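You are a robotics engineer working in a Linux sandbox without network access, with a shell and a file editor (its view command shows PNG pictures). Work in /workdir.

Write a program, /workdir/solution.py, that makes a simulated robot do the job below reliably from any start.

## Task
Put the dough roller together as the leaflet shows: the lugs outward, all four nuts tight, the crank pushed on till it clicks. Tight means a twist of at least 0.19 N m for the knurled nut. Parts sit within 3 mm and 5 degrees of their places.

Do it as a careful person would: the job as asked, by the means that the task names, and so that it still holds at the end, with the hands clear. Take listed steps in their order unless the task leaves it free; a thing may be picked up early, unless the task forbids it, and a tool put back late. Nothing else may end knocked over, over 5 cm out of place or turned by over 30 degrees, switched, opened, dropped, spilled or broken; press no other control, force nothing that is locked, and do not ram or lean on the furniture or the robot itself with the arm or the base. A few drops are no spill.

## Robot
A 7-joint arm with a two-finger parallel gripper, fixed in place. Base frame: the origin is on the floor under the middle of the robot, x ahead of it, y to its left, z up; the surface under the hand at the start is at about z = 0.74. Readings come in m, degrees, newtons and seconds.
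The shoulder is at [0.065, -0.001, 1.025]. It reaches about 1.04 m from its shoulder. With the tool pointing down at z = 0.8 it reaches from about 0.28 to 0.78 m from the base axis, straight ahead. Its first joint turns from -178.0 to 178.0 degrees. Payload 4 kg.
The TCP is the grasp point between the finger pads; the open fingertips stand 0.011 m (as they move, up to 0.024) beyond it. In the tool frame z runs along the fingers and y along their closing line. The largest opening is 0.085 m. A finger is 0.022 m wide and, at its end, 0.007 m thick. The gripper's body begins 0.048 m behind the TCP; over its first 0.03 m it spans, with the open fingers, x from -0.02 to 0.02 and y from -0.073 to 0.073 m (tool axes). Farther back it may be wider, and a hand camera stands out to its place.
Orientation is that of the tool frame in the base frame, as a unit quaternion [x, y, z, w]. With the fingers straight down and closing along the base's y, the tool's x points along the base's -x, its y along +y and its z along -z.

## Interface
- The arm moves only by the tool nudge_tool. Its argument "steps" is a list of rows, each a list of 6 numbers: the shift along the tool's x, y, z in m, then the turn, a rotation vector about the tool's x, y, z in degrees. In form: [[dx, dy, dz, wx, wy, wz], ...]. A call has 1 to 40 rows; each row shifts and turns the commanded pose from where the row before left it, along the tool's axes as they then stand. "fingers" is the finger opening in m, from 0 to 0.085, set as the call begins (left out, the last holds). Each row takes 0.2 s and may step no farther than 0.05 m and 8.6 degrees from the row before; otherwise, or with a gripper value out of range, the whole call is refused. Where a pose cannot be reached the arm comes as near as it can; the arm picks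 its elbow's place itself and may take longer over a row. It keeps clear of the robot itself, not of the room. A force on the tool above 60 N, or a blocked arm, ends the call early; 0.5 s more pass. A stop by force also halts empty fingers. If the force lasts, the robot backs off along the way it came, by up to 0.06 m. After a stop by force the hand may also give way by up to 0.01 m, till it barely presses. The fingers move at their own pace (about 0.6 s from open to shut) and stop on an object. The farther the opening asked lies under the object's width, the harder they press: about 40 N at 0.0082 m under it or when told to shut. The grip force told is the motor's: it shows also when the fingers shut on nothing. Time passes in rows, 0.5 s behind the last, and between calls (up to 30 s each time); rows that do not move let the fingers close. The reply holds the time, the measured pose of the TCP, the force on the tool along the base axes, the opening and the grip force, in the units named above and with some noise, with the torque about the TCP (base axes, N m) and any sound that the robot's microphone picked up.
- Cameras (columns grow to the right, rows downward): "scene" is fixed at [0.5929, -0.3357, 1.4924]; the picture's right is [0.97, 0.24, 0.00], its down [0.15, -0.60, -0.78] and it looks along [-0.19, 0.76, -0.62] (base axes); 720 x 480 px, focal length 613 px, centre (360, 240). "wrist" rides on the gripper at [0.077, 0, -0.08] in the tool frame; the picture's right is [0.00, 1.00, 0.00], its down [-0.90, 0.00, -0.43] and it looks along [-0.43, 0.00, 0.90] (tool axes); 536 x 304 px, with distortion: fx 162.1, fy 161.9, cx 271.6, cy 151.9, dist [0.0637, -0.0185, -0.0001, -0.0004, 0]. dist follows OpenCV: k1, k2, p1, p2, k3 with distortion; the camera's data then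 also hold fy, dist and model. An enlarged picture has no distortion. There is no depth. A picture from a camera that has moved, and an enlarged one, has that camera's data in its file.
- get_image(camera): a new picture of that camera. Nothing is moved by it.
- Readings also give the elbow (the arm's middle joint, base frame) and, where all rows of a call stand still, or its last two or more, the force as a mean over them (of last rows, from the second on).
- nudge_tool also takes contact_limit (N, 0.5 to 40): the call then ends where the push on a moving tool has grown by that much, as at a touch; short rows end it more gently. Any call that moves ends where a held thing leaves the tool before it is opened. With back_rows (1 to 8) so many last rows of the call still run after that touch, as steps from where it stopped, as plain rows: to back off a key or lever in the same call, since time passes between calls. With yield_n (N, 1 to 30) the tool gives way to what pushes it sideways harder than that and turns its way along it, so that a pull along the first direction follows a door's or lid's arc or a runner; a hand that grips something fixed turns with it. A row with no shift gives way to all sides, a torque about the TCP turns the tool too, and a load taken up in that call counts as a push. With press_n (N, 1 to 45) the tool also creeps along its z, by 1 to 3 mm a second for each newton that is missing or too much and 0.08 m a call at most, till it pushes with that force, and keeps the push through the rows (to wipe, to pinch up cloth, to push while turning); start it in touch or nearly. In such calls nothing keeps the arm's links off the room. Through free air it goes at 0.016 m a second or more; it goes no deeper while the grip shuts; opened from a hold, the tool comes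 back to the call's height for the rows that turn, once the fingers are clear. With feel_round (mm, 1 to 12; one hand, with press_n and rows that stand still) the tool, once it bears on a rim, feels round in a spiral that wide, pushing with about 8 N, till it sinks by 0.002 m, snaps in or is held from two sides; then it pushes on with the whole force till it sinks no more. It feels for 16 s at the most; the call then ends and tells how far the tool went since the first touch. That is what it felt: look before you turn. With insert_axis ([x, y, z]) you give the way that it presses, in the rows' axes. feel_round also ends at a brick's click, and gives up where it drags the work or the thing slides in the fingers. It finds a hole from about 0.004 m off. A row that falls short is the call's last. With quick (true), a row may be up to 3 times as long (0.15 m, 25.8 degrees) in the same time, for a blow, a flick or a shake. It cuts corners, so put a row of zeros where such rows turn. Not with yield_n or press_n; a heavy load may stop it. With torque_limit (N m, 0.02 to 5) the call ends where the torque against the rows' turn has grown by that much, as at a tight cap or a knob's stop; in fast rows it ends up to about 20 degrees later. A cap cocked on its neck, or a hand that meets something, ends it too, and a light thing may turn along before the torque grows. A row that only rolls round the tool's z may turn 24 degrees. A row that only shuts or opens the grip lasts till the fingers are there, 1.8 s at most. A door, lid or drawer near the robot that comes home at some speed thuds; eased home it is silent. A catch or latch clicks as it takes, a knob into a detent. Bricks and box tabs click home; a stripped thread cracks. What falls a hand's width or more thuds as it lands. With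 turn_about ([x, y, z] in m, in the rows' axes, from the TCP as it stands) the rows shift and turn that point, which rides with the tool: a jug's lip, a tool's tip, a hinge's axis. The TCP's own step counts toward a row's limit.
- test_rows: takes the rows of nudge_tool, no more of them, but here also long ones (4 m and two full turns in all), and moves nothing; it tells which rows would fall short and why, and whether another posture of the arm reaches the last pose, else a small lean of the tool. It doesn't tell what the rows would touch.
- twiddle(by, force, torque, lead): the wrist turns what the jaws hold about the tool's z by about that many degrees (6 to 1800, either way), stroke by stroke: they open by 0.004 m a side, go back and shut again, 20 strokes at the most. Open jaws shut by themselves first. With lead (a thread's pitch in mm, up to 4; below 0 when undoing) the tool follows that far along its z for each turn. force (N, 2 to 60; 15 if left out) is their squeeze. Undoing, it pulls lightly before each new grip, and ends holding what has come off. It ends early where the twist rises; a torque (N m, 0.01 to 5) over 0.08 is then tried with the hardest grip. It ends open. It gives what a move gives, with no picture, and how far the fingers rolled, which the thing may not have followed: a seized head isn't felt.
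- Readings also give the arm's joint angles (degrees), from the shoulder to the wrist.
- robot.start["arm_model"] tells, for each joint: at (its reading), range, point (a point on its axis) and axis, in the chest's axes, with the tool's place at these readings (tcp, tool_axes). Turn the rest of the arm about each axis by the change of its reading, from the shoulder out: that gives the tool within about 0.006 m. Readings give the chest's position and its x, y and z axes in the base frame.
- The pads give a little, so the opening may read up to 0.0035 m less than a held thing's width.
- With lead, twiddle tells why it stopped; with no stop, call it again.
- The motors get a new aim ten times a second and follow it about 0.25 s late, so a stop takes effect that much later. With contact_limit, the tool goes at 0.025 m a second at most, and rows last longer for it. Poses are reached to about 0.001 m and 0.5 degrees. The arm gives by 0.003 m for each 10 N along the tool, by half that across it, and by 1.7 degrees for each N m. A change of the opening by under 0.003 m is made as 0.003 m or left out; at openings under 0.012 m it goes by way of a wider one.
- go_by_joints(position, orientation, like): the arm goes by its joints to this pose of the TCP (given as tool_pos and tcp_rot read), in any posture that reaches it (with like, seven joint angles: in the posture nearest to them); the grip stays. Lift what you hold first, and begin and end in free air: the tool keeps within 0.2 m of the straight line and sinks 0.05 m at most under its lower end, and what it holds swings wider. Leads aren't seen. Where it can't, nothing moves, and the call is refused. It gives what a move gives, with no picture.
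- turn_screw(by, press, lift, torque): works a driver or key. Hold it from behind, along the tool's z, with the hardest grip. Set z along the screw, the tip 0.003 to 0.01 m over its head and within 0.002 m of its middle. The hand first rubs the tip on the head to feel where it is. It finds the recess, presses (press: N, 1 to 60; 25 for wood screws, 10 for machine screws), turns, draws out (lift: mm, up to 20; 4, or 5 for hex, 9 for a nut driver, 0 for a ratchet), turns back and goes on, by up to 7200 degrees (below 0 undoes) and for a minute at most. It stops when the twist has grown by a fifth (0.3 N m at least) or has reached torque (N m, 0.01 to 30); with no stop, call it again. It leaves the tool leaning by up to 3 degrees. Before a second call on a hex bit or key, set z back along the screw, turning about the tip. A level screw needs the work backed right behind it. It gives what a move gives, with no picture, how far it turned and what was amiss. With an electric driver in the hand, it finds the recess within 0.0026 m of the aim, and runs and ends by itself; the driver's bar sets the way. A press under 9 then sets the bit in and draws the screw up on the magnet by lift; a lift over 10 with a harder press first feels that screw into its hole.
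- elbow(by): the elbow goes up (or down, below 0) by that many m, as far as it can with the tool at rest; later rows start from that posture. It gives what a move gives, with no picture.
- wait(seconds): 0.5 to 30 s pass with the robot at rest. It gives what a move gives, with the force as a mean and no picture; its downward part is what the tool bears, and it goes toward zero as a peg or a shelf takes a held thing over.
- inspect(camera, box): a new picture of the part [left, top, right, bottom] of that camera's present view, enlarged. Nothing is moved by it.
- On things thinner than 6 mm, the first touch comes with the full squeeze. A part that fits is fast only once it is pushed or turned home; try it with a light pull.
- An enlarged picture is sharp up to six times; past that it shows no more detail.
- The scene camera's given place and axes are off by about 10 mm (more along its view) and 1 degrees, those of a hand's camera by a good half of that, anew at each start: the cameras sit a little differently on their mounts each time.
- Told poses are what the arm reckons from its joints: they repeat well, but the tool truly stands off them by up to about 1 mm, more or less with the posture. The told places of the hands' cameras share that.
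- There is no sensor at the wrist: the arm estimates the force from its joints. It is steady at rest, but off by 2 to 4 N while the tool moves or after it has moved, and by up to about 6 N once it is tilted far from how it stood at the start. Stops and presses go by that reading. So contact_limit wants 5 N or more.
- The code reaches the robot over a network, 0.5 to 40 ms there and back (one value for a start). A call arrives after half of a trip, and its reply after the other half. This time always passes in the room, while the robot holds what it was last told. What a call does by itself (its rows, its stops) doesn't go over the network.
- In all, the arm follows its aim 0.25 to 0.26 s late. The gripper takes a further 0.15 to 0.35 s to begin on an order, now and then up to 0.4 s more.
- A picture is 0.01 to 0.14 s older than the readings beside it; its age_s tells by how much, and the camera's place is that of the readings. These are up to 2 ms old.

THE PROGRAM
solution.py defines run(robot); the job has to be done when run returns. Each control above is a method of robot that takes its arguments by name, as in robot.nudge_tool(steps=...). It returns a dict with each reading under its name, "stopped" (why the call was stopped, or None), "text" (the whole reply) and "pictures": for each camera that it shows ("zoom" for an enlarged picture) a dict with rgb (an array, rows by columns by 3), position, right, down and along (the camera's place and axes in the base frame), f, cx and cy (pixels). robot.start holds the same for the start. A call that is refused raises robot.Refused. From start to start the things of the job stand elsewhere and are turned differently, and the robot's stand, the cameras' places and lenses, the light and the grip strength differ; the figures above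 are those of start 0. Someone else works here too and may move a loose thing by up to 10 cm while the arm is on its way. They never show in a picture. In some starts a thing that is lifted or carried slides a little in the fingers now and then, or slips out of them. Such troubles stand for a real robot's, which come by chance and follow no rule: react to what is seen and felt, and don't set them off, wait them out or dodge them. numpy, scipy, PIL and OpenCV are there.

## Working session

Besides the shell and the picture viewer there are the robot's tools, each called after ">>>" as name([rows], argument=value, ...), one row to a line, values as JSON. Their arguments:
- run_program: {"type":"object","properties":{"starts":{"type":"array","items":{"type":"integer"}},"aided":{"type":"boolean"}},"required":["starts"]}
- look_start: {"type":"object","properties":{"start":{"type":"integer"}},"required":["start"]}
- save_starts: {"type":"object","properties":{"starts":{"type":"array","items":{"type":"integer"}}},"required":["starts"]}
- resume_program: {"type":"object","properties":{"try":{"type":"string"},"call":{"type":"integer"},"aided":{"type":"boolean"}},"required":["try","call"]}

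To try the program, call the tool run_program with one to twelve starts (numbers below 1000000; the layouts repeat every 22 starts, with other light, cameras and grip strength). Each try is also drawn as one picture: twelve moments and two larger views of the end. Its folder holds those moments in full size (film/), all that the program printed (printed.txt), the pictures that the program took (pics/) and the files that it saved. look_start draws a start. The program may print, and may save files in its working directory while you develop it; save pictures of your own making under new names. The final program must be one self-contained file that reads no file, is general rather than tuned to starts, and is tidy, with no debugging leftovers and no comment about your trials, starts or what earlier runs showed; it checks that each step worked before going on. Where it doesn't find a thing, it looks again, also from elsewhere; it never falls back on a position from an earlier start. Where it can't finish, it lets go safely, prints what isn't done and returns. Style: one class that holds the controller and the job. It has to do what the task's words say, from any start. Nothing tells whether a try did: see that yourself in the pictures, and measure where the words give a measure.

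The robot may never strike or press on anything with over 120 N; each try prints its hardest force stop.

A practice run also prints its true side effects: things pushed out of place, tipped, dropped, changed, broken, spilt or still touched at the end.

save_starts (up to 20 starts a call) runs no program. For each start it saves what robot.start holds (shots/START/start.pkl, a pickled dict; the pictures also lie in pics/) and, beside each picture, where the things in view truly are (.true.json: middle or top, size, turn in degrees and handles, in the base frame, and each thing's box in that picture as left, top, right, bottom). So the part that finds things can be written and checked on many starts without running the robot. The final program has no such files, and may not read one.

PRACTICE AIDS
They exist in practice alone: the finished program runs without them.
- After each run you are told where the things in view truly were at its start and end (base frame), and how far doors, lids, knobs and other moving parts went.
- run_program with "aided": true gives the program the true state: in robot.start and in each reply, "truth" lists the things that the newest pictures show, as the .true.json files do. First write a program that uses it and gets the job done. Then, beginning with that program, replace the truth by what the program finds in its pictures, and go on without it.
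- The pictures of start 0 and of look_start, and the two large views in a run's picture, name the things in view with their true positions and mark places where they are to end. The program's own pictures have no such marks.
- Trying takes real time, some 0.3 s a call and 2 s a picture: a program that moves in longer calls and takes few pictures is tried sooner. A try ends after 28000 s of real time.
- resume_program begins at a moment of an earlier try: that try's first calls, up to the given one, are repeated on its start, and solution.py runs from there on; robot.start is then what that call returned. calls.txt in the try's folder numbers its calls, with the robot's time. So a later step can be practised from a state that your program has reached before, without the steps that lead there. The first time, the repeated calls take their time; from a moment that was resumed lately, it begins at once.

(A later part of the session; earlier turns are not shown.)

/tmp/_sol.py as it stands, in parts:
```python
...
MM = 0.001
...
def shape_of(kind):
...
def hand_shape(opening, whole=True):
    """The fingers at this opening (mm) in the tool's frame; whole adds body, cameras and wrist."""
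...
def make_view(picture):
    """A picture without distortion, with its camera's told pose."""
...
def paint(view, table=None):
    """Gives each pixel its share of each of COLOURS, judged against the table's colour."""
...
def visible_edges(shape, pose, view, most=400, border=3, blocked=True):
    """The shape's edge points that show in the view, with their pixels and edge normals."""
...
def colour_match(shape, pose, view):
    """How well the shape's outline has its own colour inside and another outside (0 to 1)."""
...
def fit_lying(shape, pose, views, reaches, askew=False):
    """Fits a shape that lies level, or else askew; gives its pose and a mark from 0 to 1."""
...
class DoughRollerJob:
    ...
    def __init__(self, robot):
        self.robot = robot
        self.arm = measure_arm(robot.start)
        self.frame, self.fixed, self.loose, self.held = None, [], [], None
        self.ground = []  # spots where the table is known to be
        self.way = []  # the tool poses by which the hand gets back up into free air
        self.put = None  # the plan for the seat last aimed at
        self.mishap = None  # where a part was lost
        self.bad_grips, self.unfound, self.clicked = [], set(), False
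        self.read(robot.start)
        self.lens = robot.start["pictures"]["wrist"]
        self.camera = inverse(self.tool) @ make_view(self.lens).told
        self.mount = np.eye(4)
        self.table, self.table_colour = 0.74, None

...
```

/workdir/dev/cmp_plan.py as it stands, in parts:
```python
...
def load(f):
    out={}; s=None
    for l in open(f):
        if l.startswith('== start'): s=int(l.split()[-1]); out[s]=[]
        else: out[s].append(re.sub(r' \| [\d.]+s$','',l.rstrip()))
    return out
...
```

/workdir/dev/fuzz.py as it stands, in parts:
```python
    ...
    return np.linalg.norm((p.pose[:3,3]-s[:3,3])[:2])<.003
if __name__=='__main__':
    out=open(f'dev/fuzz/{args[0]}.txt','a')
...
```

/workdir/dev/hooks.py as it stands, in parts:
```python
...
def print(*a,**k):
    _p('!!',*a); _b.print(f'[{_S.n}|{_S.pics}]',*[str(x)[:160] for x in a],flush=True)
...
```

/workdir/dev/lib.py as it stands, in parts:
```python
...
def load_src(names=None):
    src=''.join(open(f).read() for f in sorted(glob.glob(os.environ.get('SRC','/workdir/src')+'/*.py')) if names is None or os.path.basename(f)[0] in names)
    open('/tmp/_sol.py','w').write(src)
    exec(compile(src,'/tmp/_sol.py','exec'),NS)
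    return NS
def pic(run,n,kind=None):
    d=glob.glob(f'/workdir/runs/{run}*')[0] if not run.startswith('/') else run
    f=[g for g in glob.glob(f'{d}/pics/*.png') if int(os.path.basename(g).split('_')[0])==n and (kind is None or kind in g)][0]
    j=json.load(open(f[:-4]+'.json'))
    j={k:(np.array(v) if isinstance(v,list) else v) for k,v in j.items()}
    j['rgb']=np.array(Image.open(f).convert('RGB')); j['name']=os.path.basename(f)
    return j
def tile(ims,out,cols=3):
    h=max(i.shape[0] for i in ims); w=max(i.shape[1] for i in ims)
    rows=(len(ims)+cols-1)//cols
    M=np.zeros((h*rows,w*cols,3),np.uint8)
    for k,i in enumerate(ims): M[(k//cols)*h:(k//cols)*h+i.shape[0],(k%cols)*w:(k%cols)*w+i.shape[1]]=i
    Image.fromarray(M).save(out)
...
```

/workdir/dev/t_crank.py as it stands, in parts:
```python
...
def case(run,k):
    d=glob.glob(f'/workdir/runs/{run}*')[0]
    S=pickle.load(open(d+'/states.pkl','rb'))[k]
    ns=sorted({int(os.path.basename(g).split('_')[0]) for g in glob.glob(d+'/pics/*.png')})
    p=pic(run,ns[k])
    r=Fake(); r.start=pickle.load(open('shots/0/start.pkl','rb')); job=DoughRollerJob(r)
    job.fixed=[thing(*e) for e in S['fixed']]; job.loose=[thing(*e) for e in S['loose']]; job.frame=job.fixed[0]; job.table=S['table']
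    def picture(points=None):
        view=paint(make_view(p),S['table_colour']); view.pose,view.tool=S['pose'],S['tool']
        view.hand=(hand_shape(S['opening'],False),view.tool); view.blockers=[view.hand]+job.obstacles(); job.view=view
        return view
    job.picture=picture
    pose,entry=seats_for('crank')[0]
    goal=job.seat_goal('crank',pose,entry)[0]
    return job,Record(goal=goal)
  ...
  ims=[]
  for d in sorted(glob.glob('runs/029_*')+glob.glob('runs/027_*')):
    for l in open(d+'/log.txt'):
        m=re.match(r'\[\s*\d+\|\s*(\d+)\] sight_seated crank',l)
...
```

View /workdir/dev/m.png

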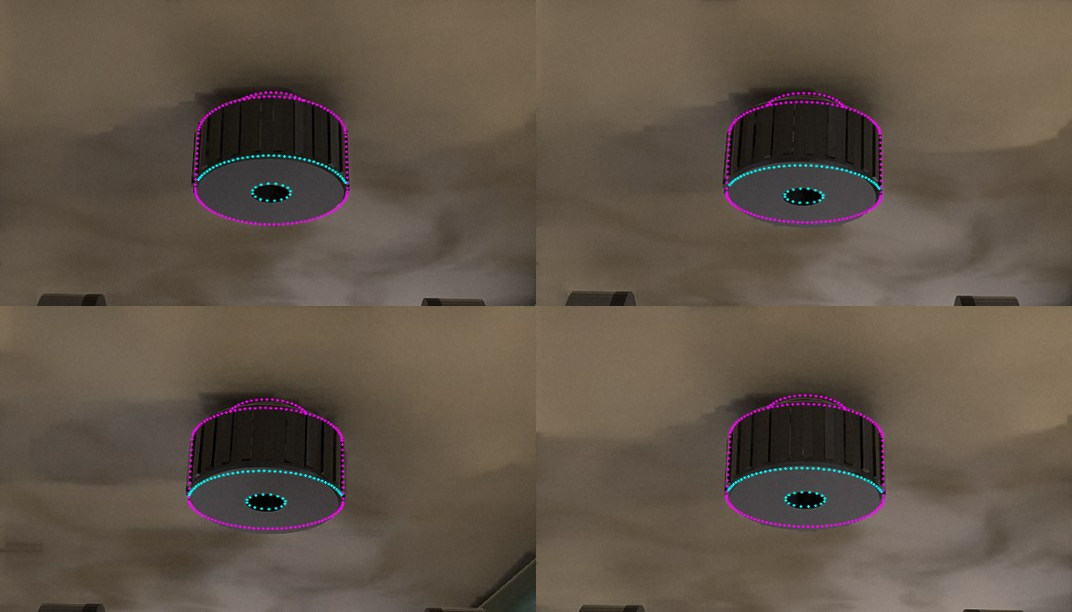

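```bash
cd /workdir && cat > dev/t_lying.py <<'E'
import sys,pickle,time,re; sys.path.insert(0,'/workdir/dev')
from lib import *
globals().update(load_src())
def view_of(run,S,k,ns):
    p=pic(run,ns[k])
    view=paint(make_view(p),S['table_colour']); view.pose,view.tool=S['pose'],S['tool']
    view.hand=(hand_shape(S['opening'],False),view.tool)
    return view
if __name__=='__main__':
  rows=[]
  for d in sorted(glob.glob('runs/029_*')+glob.glob('runs/030_*')+glob.glob('runs/027_*')):
    run=os.path.basename(d); SS=pickle.load(open(d+'/states.pkl','rb'))
    ns=sorted({int(os.path.basename(g).split('_')[0]) for g in glob.glob(d+'/pics/*.png')})
    for l in open(d+'/log.txt'):
        m=re.match(r'\[\s*\d+\|\s*(\d+)\] sight_lying (\w+) (\[.*?\])',l)
        if not m: continue
        k=int(m[1]); S=SS[k]; kind,pose0=S['call'][1]; marks=eval(m[3])
        if max(marks[:2])>0.5: rows.append(None); continue
        view=view_of(run,S,k,ns)
        view.blockers=[view.hand]+[(shape_of(a),b) for a,b in S['fixed']+S['loose'] if not np.allclose(b[:3,3],pose0[:3,3],atol=.004)]
        sh=shape_of(kind); pose,mark=fit_lying(sh,pose0,[view],np.array([4,3,2,1,.6])*MM); c=colour_match(sh,pose,view)
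        n=len(visible_edges(sh,pose,view).index)
        print(run,k,kind,m[2],'mark %.2f colour %.2f share %.2f n %d'%(mark,c,(mark*(n+10)/max(n,1))**2/max(c,1e-3),n),marks[:2],l[l.find('err'):].strip()[:26],flush=True)
  print(len(rows),'others with mark > .5')
E
python3 dev/t_lying.py
```

```text
027_start18 127 nut True mark 0.50 colour 0.41 share 0.67 n 170 [0.5, 0.5] err [-0.2, -0.2, 0.1] yaw 
027_start18 133 nut False mark 0.28 colour 0.14 share 0.60 n 191 [0.28, 0.25] err [-0.1, 1.1, -0.1] yaw 
027_start2002 77 spacer False mark 0.00 colour 0.00 share 0.00 n 369 [0.0, 0.09] err [-52.0, 20.3, -0.4] ya
027_start2007 52 bush False mark 0.02 colour 0.00 share 0.12 n 346 [0.02, 0.17] err [36.9, -16.1, -0.3] ya
029_start2002 48 bush False mark 0.00 colour 0.00 share 0.00 n 244 [0.0, 0.12] err [2.1, 42.9, -0.3] yaw 
029_start2010 88 pressure block False mark 0.08 colour 0.08 share 0.08 n 282 [0.08, 0.12] err [26.6, -20.4, -0.4] ya
029_start2010 166 nut True mark 0.43 colour 0.38 share 0.54 n 167 [0.43, 0.42] err [0.4, -0.9, -0.6] yaw 
029_start2011 65 spacer False mark 0.00 colour 0.00 share 0.00 n 412 [0.0, 0.03] err [6.7, 55.8, 0.1] yaw 8
029_start2012 71 spacer False mark 0.00 colour 0.00 share 0.00 n 386 [0.0, 0.06] err [29.0, 21.7, 0.7] yaw 
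029_start2014 153 nut True mark 0.48 colour 0.60 share 0.42 n 218 [0.48, 0.48] err [0.5, 0.4, 1.3] yaw -6
029_start2014 163 nut True mark 0.48 colour 0.63 share 0.40 n 178 [0.48, 0.49] err [-1.3, 0.9, 0.8] yaw -
029_start2014 166 nut True mark 0.42 colour 0.32 share 0.60 n 167 [0.42, 0.43] err [0.7, 0.5, 1.0] yaw 40
029_start2015 81 spacer False mark 0.05 colour 0.30 share 0.01 n 396 [0.05, 0.05] err [-306.3, -98.7, -90.6]
029_start2016 33 bush False mark 0.00 colour 0.00 share 0.00 n 244 [0.0, 0.08] err [-24.8, 24.9, 0.1] yaw
030_start2017 68 spacer False mark 0.00 colour 0.00 share 0.00 n 230 [0.0, 0.0] err [71.7, 17.7, -0.7] yaw
030_start2017 151 nut True mark 0.45 colour 0.45 share 0.49 n 212 [0.45, 0.47] err [0.9, 0.3, -0.6] yaw -
030_start2020 62 spacer False mark 0.00 colour 0.00 share 0.00 n 272 [0.0, 0.01] err [-81.0, 28.0, -0.3] ya
030_start2020 130 nut False mark 0.29 colour 0.14 share 0.65 n 187 [0.29, 0.28] err [-0.2, 1.7, -0.5] yaw 
030_start2020 140 nut False mark 0.22 colour 0.11 share 0.49 n 193 [0.22, 0.23] err [-0.1, -0.3, -0.0] yaw
030_start2020 150 nut False mark 0.17 colour 0.07 share 0.46 n 195 [0.17, 0.17] err [-0.1, -0.5, -0.3] yaw
030_start2020 161 nut False mark 0.28 colour 0.13 share 0.64 n 194 [0.28, 0.28] err [-0.6, -0.6, 0.0] yaw 
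030_start2020 171 nut False mark 0.33 colour 0.22 share 0.54 n 186 [0.33, 0.33] err [0.1, -0.4, 0.2] yaw -
030_start2020 181 nut False mark 0.24 colour 0.13 share 0.49 n 193 [0.24, 0.25] err [0.5, -1.9, 1.1] yaw -
030_start2020 190 nut False mark 0.24 colour 0.13 share 0.51 n 193 [0.24, 0.25] err [-0.6, -0.5, -0.2] yaw
030_start2020 200 nut False mark 0.25 colour 0.14 share 0.52 n 195 [0.25, 0.24] err [-0.1, -2.2, 0.7] yaw 
030_start2020 210 nut False mark 0.25 colour 0.12 share 0.58 n 196 [0.25, 0.25] err [-0.0, -2.1, 0.9] yaw 
030_start2020 220 nut False mark 0.30 colour 0.15 share 0.65 n 188 [0.3, 0.3] err [0.1, -1.4, 0.6] yaw 1
030_start2020 231 nut False mark 0.25 colour 0.11 share 0.60 n 196 [0.25, 0.25] err [-0.2, -1.3, 0.2] yaw 
030_start2020 241 nut False mark 0.26 colour 0.12 share 0.62 n 194 [0.26, 0.25] err [-0.8, -1.0, 0.4] yaw 
030_start2020 251 nut False mark 0.20 colour 0.09 share 0.48 n 193 [0.2, 0.21] err [-0.2, -1.8, 0.9] yaw 
030_start2020 261 nut False mark 0.25 colour 0.10 share 0.71 n 190 [0.25, 0.24] err [0.1, -0.1, 0.1] yaw 0
030_start2021 146 nut True mark 0.49 colour 0.49 share 0.53 n 186 [0.49, 0.49] err [0.2, -1.0, -0.9] yaw 
030_start2023 146 nut False mark 0.29 colour 0.16 share 0.59 n 195 [0.29, 0.3] err [-0.9, -0.4, -0.0] yaw
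030_start2023 165 nut False mark 0.33 colour 0.20 share 0.59 n 195 [0.33, 0.32] err [-3.0, 1.4, 1.2] yaw 3
030_start2023 175 nut True mark 0.35 colour 0.22 share 0.63 n 195 [0.35, 0.35] err [-2.0, 0.9, 1.8] yaw -
030_start2027 134 nut True mark 0.33 colour 0.32 share 0.37 n 167 [0.33, 0.37] err [2.7, -3.8, -1.3] yaw 
030_start2027 136 nut True mark 0.37 colour 0.46 share 0.34 n 167 [0.37, 0.39] err [3.1, -3.4, -1.9] yaw 
030_start2028 60 spacer False mark 0.01 colour 0.00 share 0.05 n 338 [0.01, 0.07] err [19.0, -25.0, 0.3] yaw
578 others with mark > .5
```

```bash
cd /workdir && cat > dev/t_black.py <<'E'
from t_lying import *
ims=[]
for run,k in (('030_start2020',130),('030_start2020',150),('027_start18',133),('030_start2023',146),('030_start2027',134),('029_start2014',166)):
    d='runs/'+run; SS=pickle.load(open(d+'/states.pkl','rb')); S=SS[k]
    ns=sorted({int(os.path.basename(g).split('_')[0]) for g in glob.glob(d+'/pics/*.png')})
    v=view_of(run,S,k,ns); c=v.colours
    logs=np.log(cv2.GaussianBlur(v.rgb.astype(np.float32),(0,0),.8)+8); tone=np.dstack([logs[...,0]-logs[...,1],logs[...,2]-logs[...,1],logs[...,1]])-v.table
    kind,pose=S['call'][1]; sh=shape_of(kind); v.blockers=[v.hand]
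    pose,_=fit_lying(sh,pose,[v],np.array([4,3,2,1,.6])*MM)
    e=visible_edges(sh,pose,v,200); step=(np.maximum(1.5,sh.inset*e.scale)[:,None]*e.normals)[e.outline]
    print(run,k,'table',np.round(v.table,2),'given',np.round(S['table_colour'],2))
    for way in(-1,1):
        px=np.clip(e.pixels[e.outline]+way*step,0,v.size-1).round().astype(int); t=tone[px[:,1],px[:,0]]
        print('  ','in' if way<0 else 'out',np.round(np.percentile(t,[10,30,50,70,90],axis=0).T,2).tolist())
    ims+=[v.rgb,(np.dstack([c[...,4],c[...,3],c[...,5]])*255).astype(np.uint8)]
tile([cv2.resize(i,None,fx=.6,fy=.6) for i in ims],'dev/m.png',4)
E
python3 dev/t_black.py
```

```text
030_start2020 130 table [ 0.13 -0.2   4.52] given [ 0.12 -0.21  4.73]
   in [[-0.09, -0.08, -0.05, -0.02, -0.0], [0.0, 0.04, 0.09, 0.21, 0.22], [-1.28, -1.02, -0.84, -0.3, -0.23]]
   out [[-0.03, -0.02, -0.01, -0.0, 0.01], [-0.0, 0.02, 0.04, 0.06, 0.1], [-0.88, -0.56, -0.15, -0.08, 0.05]]
030_start2020 150 table [ 0.13 -0.2   4.53] given [ 0.12 -0.2   4.71]
   in [[-0.08, -0.07, -0.03, -0.02, 0.01], [-0.01, 0.02, 0.05, 0.2, 0.22], [-1.26, -1.04, -0.94, -0.29, -0.21]]
   out [[-0.04, -0.03, -0.01, -0.01, 0.01], [-0.01, 0.02, 0.05, 0.09, 0.13], [-0.95, -0.53, -0.17, -0.06, 0.1]]
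027_start18 133 table [ 0.1  -0.19  4.57] given [ 0.1  -0.2   4.71]
   in [[-0.09, -0.08, -0.05, -0.03, 0.0], [0.01, 0.05, 0.1, 0.21, 0.22], [-1.15, -1.0, -0.84, -0.21, -0.15]]
   out [[-0.04, -0.02, -0.01, -0.0, 0.01], [0.0, 0.03, 0.04, 0.07, 0.12], [-0.88, -0.55, -0.12, -0.07, 0.12]]
030_start2023 146 table [ 0.16 -0.26  4.52] given [ 0.16 -0.27  4.77]
   in [[-0.08, -0.07, -0.03, -0.01, 0.01], [-0.02, 0.01, 0.04, 0.2, 0.21], [-1.17, -1.03, -0.92, -0.43, -0.35]]
   out [[-0.02, -0.01, -0.01, 0.0, 0.01], [-0.04, -0.01, 0.01, 0.03, 0.07], [-1.03, -0.86, -0.12, -0.06, -0.01]]
030_start2027 134 table [ 0.05 -0.15  5.01] given [ 0.05 -0.16  4.67]
   in [[-0.09, -0.04, -0.02, -0.01, -0.0], [0.0, 0.03, 0.05, 0.09, 0.23], [-1.33, -1.23, -0.95, -0.71, 0.04]]
   out [[-0.01, -0.0, -0.0, 0.0, 0.01], [-0.01, 0.0, 0.01, 0.01, 0.04], [-0.65, -0.43, -0.15, -0.02, 0.05]]
029_start2014 166 table [ 0.07 -0.19  4.81] given [ 0.08 -0.21  4.66]
   in [[-0.11, -0.08, -0.04, -0.02, 0.01], [-0.0, 0.03, 0.07, 0.15, 0.21], [-1.35, -1.3, -1.26, -0.94, -0.38]]
   out [[-0.02, -0.01, -0.0, 0.0, 0.01], [-0.01, -0.0, 0.01, 0.01, 0.03], [-0.6, -0.15, 0.04, 0.08, 0.15]]
```

View /workdir/dev/m.png

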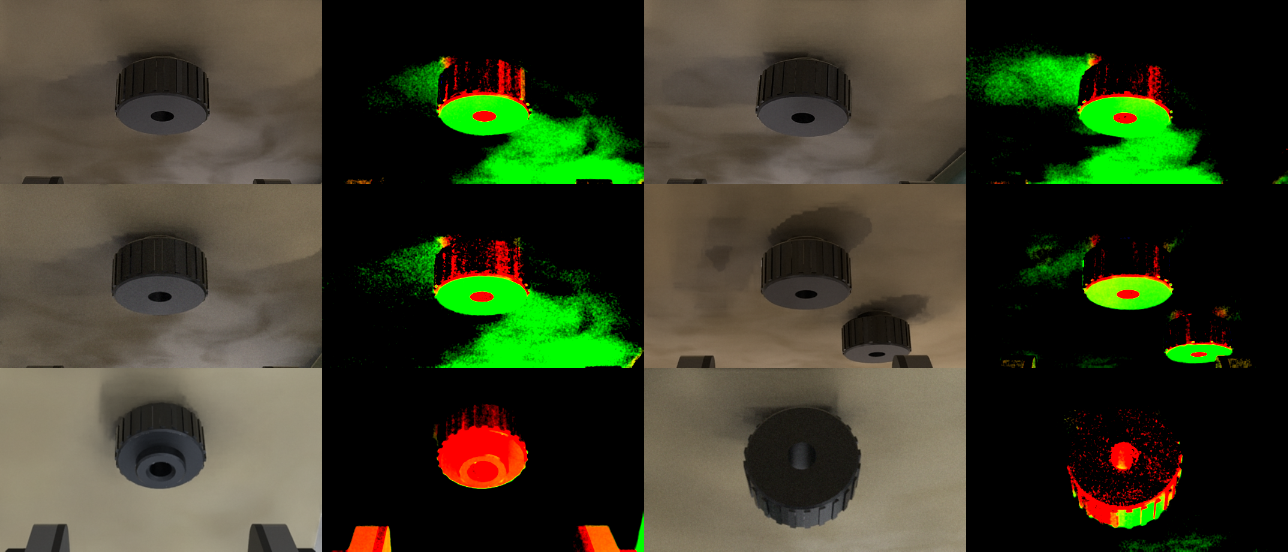

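```bash
cd /workdir && awk '/nut: the nut has left/{f=1} f' runs/030_start2027/log.txt | grep -av "short\|settled\|\. elbow\|carried t" | cut -c1-250 | head -90
```

```text
[554|121] !! nut: the nut has left the fingers
[556|121] search ['nut'] mishap [195.0, -56.0, -0.0]
[560|122] scan 2 -> 2 missing ['nut']
[571|126] recognise 2 ['nut'] [176.0, -194.0, 10.0] [[0.53, 0.5, 0.5]] -> ('nut', '[169.0, -193.6, 1.1] yaw -110.6 tilt 22.0', 'err [-1.3, 1.5, -0.0] yaw -155.6 vs 143.0 tilt 180') 1.3s
[571|126] searched; unfound set() [('leaflet', '[-262.6, 211.4, 0.7] yaw 3.2 tilt 0.0'), ('cradle', '[-348.1, -0.6, 0.6] yaw 6.0 tilt 0.0')]
[571|126] choose nut seat w26 cost 9 at [148.1, -186.8, -0.1] yaw 45.7 tilt 0.0 lean 0>-3 j4 132 j6 16 j7 77 1.2s
[576|128] recognise 1 ('driving roller', 'idle roller') [-48.0, -341.0, 15.0] [[0.32, 0.27, 0.25], [0.32, 0.27, 0.26]] -> None 0.7s
[579|129] sight_lying True [0.53, 0.55] [148.1, -187.6, -0.5] yaw 42.8 tilt 0.0 err [0.5, -0.1, -1.1] yaw -2.3 vs -49.0 tilt 0
[584|130] sight_held share 0.68 0.69 155 moved [-0.2, -0.2, 0.2] -0.1 0.2s [148.1, -187.2, 39.9] yaw 45.8 tilt 0.1 err [0.6, -0.8, -0.7] yaw 0.7 vs -49.0 tilt 0
[584|130] route 22 0.1s [44.0, 25.0, 0.0, 130.0, 0.0, 24.0, 77.0] [50.0, 25.0, 0.0, 86.0, -0.0, 69.0, 84.0]
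[592|131] sight_held share 0.66 0.66 155 moved [-0.1, -0.0, 0.2] 0.0 0.2s [97.0, -29.0, 186.3] yaw 59.8 tilt 0.4 err [0.5, 0.2, -1.2] yaw 14.7 vs -35.0 tilt 0
[592|131] sight_frame share 0.0 0 x [0.0, 0.0, 0.0, 0.0, 0.0, 0.0]
[597|131]    . twiddle 0 {'by': 360.0, 'force': 15.0, 'torque': 0.304, 'lead': 1.0} t 1438.7 F [0.1, 0.5, -0.1] T [-0.07, -0.06, -0.25] op 0.0384 0.0 j [65.0, 28.0, 22.0, 91.0, -11.0, 63.0, -86.0] | fingers rolled: 360.0 / strokes: 3
[598|131]    . twiddle 0 {'by': 360.0, 'force': 15.0, 'torque': 0.304, 'lead': 1.0} t 1472.4 F [-0.6, 0.9, 0.5] T [-0.28, -0.21, -0.08] op 0.0384 0.0 j [65.0, 29.0, 22.0, 91.0, -11.0, 64.0, -86.0] | fingers rolled: 360.0 / strokes: 4
[599|131]    . twiddle 0 {'by': 360.0, 'force': 15.0, 'torque': 0.304, 'lead': 1.0} t 1505.5 F [-0.4, 1.0, 0.1] T [-0.06, -0.1, -0.16] op 0.0384 0.0 j [65.0, 29.0, 22.0, 90.0, -12.0, 64.0, -85.0] | fingers rolled: 360.0 / strokes: 4
[600|131]    . twiddle 0 {'by': 360.0, 'force': 15.0, 'torque': 0.304, 'lead': 1.0} t 1538.8 F [0.2, 1.5, 0.4] T [-0.17, 0.12, -0.24] op 0.0384 0.1 j [65.0, 29.0, 22.0, 90.0, -11.0, 65.0, -86.0] | fingers rolled: 360.0 / strokes: 4
[601|131]    . twiddle 0 {'by': 360.0, 'force': 15.0, 'torque': 0.304, 'lead': 1.0} t 1571.9 F [0.3, -0.7, -0.1] T [0.13, -0.08, -0.11] op 0.0384 0.1 j [65.0, 30.0, 22.0, 89.0, -11.0, 65.0, -86.0] | fingers rolled: 360.0 / strokes: 4
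[602|131]    . twiddle 0 {'by': 360.0, 'force': 15.0, 'torque': 0.304, 'lead': 1.0} t 1616.4 F [0.5, 1.3, -0.4] T [-0.16, -0.05, -0.04] op 0.0384 0.2 j [65.0, 29.0, 22.0, 90.0, -12.0, 64.0, -69.0] | fingers rolled: 344.0 / strokes: 5 / stopped: the t
[603|131]    . twiddle 0 {'by': 90.0, 'force': 15.0, 'torque': 0.456, 'lead': 1.0} t 1629.0 F [-0.8, 0.3, 0.7] T [-0.08, -0.16, -0.28] op 0.0384 0.0 j [68.0, 30.0, 27.0, 91.0, -15.0, 64.0, -89.0] | fingers rolled: 1.0 / strokes: 2 / stopped: the twis
[607|132] sight_frame share 0.58 219 x [0.42, 0.13, 0.35, -0.23, -0.18, -0.15]
[607|132] sight_seated nut [0.66, 0.67, 0.19, 0.17, 0.18] ([0.3, -0.04, 0.0], 0.89, 'err [0.7, -0.1, -0.6] yaw 14.9 vs -62.0 tilt 0')
[607|132] == fitted nut clock 1632.6
[607|132] choose nut seat w26 cost 5 at [169.0, -193.6, 1.1] yaw -110.6 tilt 22.0 lean 22>-7 j4 130 j6 29 j7 -26 0.3s
[614|134] sight_lying True [0.33, 0.37] [175.5, -194.8, -0.2] yaw -105.1 tilt 22.0 err [2.7, -3.8, -1.3] yaw -150.2 vs 143.0 tilt 180
[614|134] choose nut seat w26 cost 5 at [175.5, -194.8, -0.2] yaw -105.1 tilt 22.0 lean 22>-2 j4 127 j6 32 j7 -26 0.3s
[620|136] sight_lying True [0.37, 0.39] [175.5, -194.4, -0.8] yaw -101.4 tilt 22.0 err [3.1, -3.4, -1.9] yaw -146.4 vs 143.0 tilt 180
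[625|137] sight_held share 0.25 0.52 166 moved [-4.8, -0.2, 5.6] 21.1 0.2s [172.9, -194.1, 36.0] yaw -106.0 tilt 0.7 err [-0.6, 0.6, -5.5] yaw -151.1 vs 143.0 tilt 180
[625|137] route 37 0.2s [17.0, 31.0, 0.0, 126.0, -33.0, 38.0, -33.0] [64.0, 32.0, 0.0, 77.0, 22.0, 73.0, 79.0]
[634|138] sight_held share 0.54 0.55 171 moved [-0.1, -0.0, 0.2] 0.1 0.2s [96.9, 28.8, 185.5] yaw 90.1 tilt 0.1 err [1.4, -1.0, -5.1] yaw 45.1 vs -21.0 tilt 179
[634|138] sight_frame share 0.92 10 x [0.01, 0.14, -0.0, -0.04, 0.01, 0.03]
[637|138]    . twiddle 0 {'by': 360.0, 'force': 15.0, 'torque': 0.304, 'lead': 1.0} t 1707.4 F [-0.5, 0.4, 1.6] T [-0.01, -0.01, -0.18] op 0.0 26.5 j [72.0, 35.0, 15.0, 81.0, 14.0, 66.0, -26.0] | fingers rolled: 290.0 / strokes: 2 / stopped: the grip
[637|138] !! nut: the nut could not be turned (the grip shut on nothing)
[643|139] sight_frame share 0.63 43 x [-0.42, 0.12, 0.21, -0.15, -0.05, 0.26]
[643|139] sight_seated nut [0.71, 0.22, 0.21, 0.09, 0.09] ([0.23, -0.24, -4.2], 0.7, 'err [-0.4, -0.3, -4.8] yaw 45.0 vs 33.0 tilt 180')
[646|139] !! nut: the nut is the wrong way round
[649|140] sight_held share 0.59 0.6 210 moved [-1.1, -0.0, 1.7] -1.1 0.2s [98.7, 30.0, 317.5] yaw 89.9 tilt 178.9 err [1.6, -0.4, -0.1] yaw 44.9 vs 33.0 tilt 180
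[652|140]    . nudge_tool 10 {'contact_limit': 6.0} t 1741.0 F [0.5, 2.0, 0.4] T [-0.39, -0.09, 0.15] op 0.026 32.8 j [26.0, 60.0, 1.0, 65.0, -1.0, 75.0, -0.0] | stopped in row 10: touch
[654|140] set down nut [300.0, -25.0, 16.0] yaw -34.9 tilt 180.0 lean 20>69 j4 65 j6 76 j7 -1 kept False
[654|140] search ['nut'] mishap [300.0, -25.0, 16.0]
[659|141] scan 1 -> 1 missing ['nut']
[675|147] recognise 3 ['nut'] [301.0, -23.0, 10.0] [[0.66, 0.66, 0.66]] -> ('nut', '[300.7, -22.0, 16.4] yaw -158.9 tilt 177.1', 'err [0.3, -0.6, 0.0] yaw 156.1 vs -92.0 tilt 180') 1.8s
[675|147] searched; unfound set() [('leaflet', '[-262.6, 211.4, 0.7] yaw 3.2 tilt 0.0'), ('cradle', '[-348.1, -0.6, 0.6] yaw 6.0 tilt 0.0')]
[675|147] choose nut STAGE w26 cost 233 at [300.7, -22.0, 16.4] yaw -158.9 tilt 177.1 lean 28>112 j4 64 j6 79 j7 25 2.2s
[682|149] sight_lying True [0.52, 0.53] [300.0, -21.5, 16.8] yaw -158.6 tilt 177.1 err [0.2, 0.3, 0.4] yaw 156.3 vs -92.0 tilt 180
[687|150] sight_held share 0.64 0.65 204 moved [-2.2, -0.1, 2.2] 0.9 0.2s [301.1, -23.5, 55.6] yaw -158.8 tilt 178.2 err [-0.4, -1.8, -0.9] yaw 156.2 vs -92.0 tilt 180
[687|150] route 21 0.0s [36.0, 58.0, 0.0, 63.0, 14.0, 83.0, 26.0] [-6.0, 63.0, 0.0, 83.0, -55.0, 82.0, 150.0]
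[696|150] set down nut [307.3, -28.4, 13.1] yaw -114.9 tilt 90.0 lean 65>-25 j4 80 j6 80 j7 153 kept True
[696|150] choose nut STAGE w26 cost 24 at [307.3, -28.4, 13.1] yaw -114.9 tilt 90.0 lean 40>155 j4 81 j6 68 j7 -142 1.9s
[703|152] sight_lying True [0.52, 0.52] [307.8, -27.9, 13.0] yaw -113.6 tilt 90.0 err [0.3, 0.1, -0.4] yaw -158.7 vs 20.0 tilt 90
[708|153] sight_held share 0.54 0.73 122 moved [-2.8, -0.0, 3.6] -3.4 0.2s [308.4, -28.1, 47.9] yaw -115.0 tilt 87.1 err [0.8, -1.4, -5.2] yaw -160.1 vs 19.0 tilt 90
[708|153] route 22 0.0s [49.0, 55.0, 0.0, 80.0, 36.0, 71.0, -139.0] [-3.0, 47.0, 0.0, 107.0, -65.0, 54.0, -34.0]
[716|153]    . nudge_tool 10 {'contact_limit': 6.0} t 1862.5 F [-0.3, 0.9, 1.9] T [-0.35, 0.07, 0.03] op 0.0252 32.9 j [-13.0, 56.0, -14.0, 106.0, -60.0, 41.0, -32.0] | stopped in row 10: touch
[718|153] set down nut [300.0, -25.0, 0.0] yaw -134.9 tilt 0.0 lean 47>-45 j4 107 j6 51 j7 -25 kept True
[718|153] choose nut seat w26 cost 1 at [300.0, -25.0, 0.0] yaw -134.9 tilt 0.0 lean 0>-3 j4 95 j6 40 j7 3 0.4s
[723|155] recognise 1 ('spacer',) [146.0, -248.0, 15.0] [[0.2, 0.17, 0.17]] -> None 0.1s
[724|156] recognise 1 ('spacer',) [-57.0, 257.0, 15.0] [[0.17, 0.16, 0.15]] -> None 0.2s
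[727|157] sight_lying True [0.57, 0.57] [304.6, -29.3, -0.0] yaw -133.6 tilt 0.0 err [-0.0, -0.1, -0.5] yaw -178.7 vs 76.0 tilt 0
[727|157] choose nut seat w26 cost 1 at [304.6, -29.3, -0.0] yaw -133.6 tilt 0.0 lean 0>-3 j4 96 j6 39 j7 5 0.3s
[731|159] recognise 1 ('spacer',) [145.0, -248.0, 15.0] [[0.2, 0.18, 0.17]] -> None 0.1s
[732|160] recognise 1 ('spacer',) [-57.0, 257.0, 15.0] [[0.19, 0.17, 0.16]] -> None 0.2s
[735|161] sight_lying True [0.58, 0.58] [304.5, -29.5, 0.1] yaw -136.0 tilt 0.0 err [-0.2, -0.1, -0.3] yaw 179.0 vs 76.0 tilt 0
[740|162] sight_held share 0.58 0.61 158 moved [-0.4, -0.2, 0.4] 0.5 0.2s [304.8, -29.8, 39.9] yaw -133.6 tilt 0.7 err [-0.3, -0.6, -0.6] yaw -178.6 vs 76.0 tilt 0
[740|162] route 24 0.2s [26.0, 41.0, 0.0, 95.0, 0.0, 45.0, 5.0] [50.0, 33.0, 0.0, 73.0, 1.0, 75.0, 85.0]
[748|163] sight_held share 0.63 0.65 157 moved [-0.2, -0.0, -1.5] -0.6 0.2s [96.9, 29.6, 188.3] yaw -30.0 tilt 0.4 err [0.9, -0.4, -1.3] yaw -75.0 vs 180.0 tilt 0
[748|163] sight_frame share 0.0 0 x [0.0, 0.0, 0.0, 0.0, 0.0, 0.0]
[754|163]    . nudge_tool 4 {'contact_limit': 6.0} t 1922.7 F [-1.6, 1.5, 1.2] T [-0.23, -0.24, -0.13] op 0.0252 32.6 j [39.0, 36.0, -19.0, 78.0, 12.0, 68.0, 76.0] | stopped in row 4: touch
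[755|163]    . twiddle 0 {'by': 360.0, 'force': 15.0, 'torque': 0.304, 'lead': 1.0} t 1945.1 F [-0.1, 1.8, -0.4] T [-0.18, -0.05, -0.01] op 0.0384 0.0 j [60.0, 35.0, 17.0, 79.0, -11.0, 68.0, -87.0] | fingers rolled: 360.0 / strokes: 3
[756|163]    . twiddle 0 {'by': 360.0, 'force': 15.0, 'torque': 0.304, 'lead': 1.0} t 1977.5 F [0.2, 1.0, 1.3] T [-0.1, -0.07, -0.14] op 0.0384 0.1 j [58.0, 34.0, 13.0, 80.0, -8.0, 66.0, -88.0] | fingers rolled: 360.0 / strokes: 4
[757|163]    . twiddle 0 {'by': 360.0, 'force': 15.0, 'torque': 0.304, 'lead': 1.0} t 2009.8 F [0.2, 1.0, 0.5] T [-0.28, -0.1, 0.05] op 0.0384 0.1 j [57.0, 34.0, 13.0, 80.0, -8.0, 65.0, -88.0] | fingers rolled: 360.0 / strokes: 4
[758|163]    . twiddle 0 {'by': 360.0, 'force': 15.0, 'torque': 0.304, 'lead': 1.0} t 2042.1 F [-1.3, 0.9, 0.2] T [-0.25, -0.41, -0.14] op 0.0384 0.1 j [57.0, 34.0, 13.0, 81.0, -8.0, 65.0, -89.0] | fingers rolled: 360.0 / strokes: 4
[759|163]    . twiddle 0 {'by': 360.0, 'force': 15.0, 'torque': 0.304, 'lead': 1.0} t 2108.9 F [-0.7, 0.7, 0.7] T [-0.13, -0.05, -0.17] op 0.0 27.0 j [90.0, 51.0, 76.0, 85.0, -51.0, 82.0, -0.0] | fingers rolled: 329.0 / strokes: 8 / stopped: the grip
[759|163] !! nut: the nut could not be turned (the grip shut on nothing)
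[765|164] sight_frame share 0.71 77 x [-0.03, 0.16, -0.17, -0.01, -0.09, 0.0]
[765|164] sight_seated nut [0.65, 0.65, 0.19, 0.17, 0.22] ([-0.15, -0.18, 0.94], 0.8, 'err [0.3, 0.1, -0.6] yaw -75.1 vs 165.0 tilt 0')
[769|164]    . twiddle 0 {'by': 360.0, 'force': 15.0, 'torque': 0.304, 'lead': 1.0} t 2155.6 F [-1.0, 3.1, -0.1] T [-0.55, -0.23, -0.25] op 0.0395 0.1 j [62.0, 36.0, 22.0, 79.0, -14.0, 68.0, -53.0] | fingers rolled: 320.0 / strokes: 4 / stopped: the 
[770|164]    . twiddle 0 {'by': 90.0, 'force': 15.0, 'torque': 0.456, 'lead': 1.0} t 2180.5 F [-1.2, 1.2, 0.4] T [-0.26, -0.25, -0.01] op 0.0384 0.0 j [71.0, 38.0, 37.0, 80.0, -24.0, 70.0, -140.0] | fingers rolled: 90.0 / strokes: 4
[771|164]    . twiddle 0 {'by': 360.0, 'force': 15.0, 'torque': 0.304, 'lead': 1.0} t 2193.9 F [-0.5, 1.8, 1.0] T [-0.33, -0.06, -0.11] op 0.0384 0.1 j [74.0, 40.0, 45.0, 80.0, -28.0, 72.0, -168.0] | fingers rolled: 28.0 / strokes: 2 / stopped: the t
[772|164]    . twiddle 0 {'by': 90.0, 'force': 15.0, 'torque': 0.456, 'lead': 1.0} t 2212.4 F [-0.1, 0.6, -0.4] T [-0.15, -0.11, -0.12] op 0.0384 0.1 j [66.0, 36.0, 29.0, 80.0, -19.0, 69.0, -117.0] | fingers rolled: 1.0 / strokes: 2 / stopped: the tw
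[776|165] sight_frame share 0.53 171 x [0.02, -0.12, 0.34, -0.19, -0.2, 0.25]
[776|165] sight_seated nut [0.64, 0.65, 0.18, 0.17, 0.18] ([0.09, -0.11, -0.57], 0.81, 'err [0.6, -0.0, -1.2] yaw -75.1 vs 148.0 tilt 0')
[776|165] == fitted nut clock 2216.0
[776|165] choose crank seat w24 cost 18 at [228.7, 58.5, 12.0] yaw -12.1 tilt 0.0 lean 10>-12 j4 81 j6 49 j7 -78 2.2s
[781|167] recognise 1 ('driving roller', 'idle roller') [270.0, -308.0, 15.0] [[0.21, 0.15, 0.14], [0.23, 0.2, 0.19]] -> None 0.5s
[782|168] recognise 1 ('spacer',) [151.0, -249.0, 15.0] [[0.21, 0.18, 0.17]] -> None 0.1s
[783|169] recognise 1 ('nut',) [239.0, 439.0, 15.0] [[0.1, 0.0]] -> None 0.0s
[784|170] recognise 1 ('nut',) [161.0, 439.0, 15.0] [[0.11, 0.0]] -> None 0.0s
[787|171] sight_lying True [0.75, 0.75] [228.4, 57.4, 12.1] yaw -12.1 tilt 0.0 err [-0.3, -0.5, -0.4] yaw -57.1 vs 33.0 tilt 90
[792|172] sight_held share 0.61 0.61 337 moved [-0.5, -0.1, -0.9] 0.8 0.3s [230.0, 57.6, 52.6] yaw -12.0 tilt 1.0 err [-0.0, -0.5, -0.2] yaw -57.1 vs 33.0 tilt 90
[792|172] route 19 0.1s [30.0, 48.0, 0.0, 79.0, -12.0, 54.0, -80.0] [37.0, 36.0, 0.0, 90.0, -13.0, 56.0, -74.0]
[793|172]    . nudge_tool 10 {} t 2238.0 F [1.2, 1.0, -0.6] T [-0.1, 0.12, 0.16] op 0.0 23.9 j [30.0, 43.0, -2.0, 89.0, -11.0, 50.0, -76.0] | stopped in row 4: the held thing left the tool
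```

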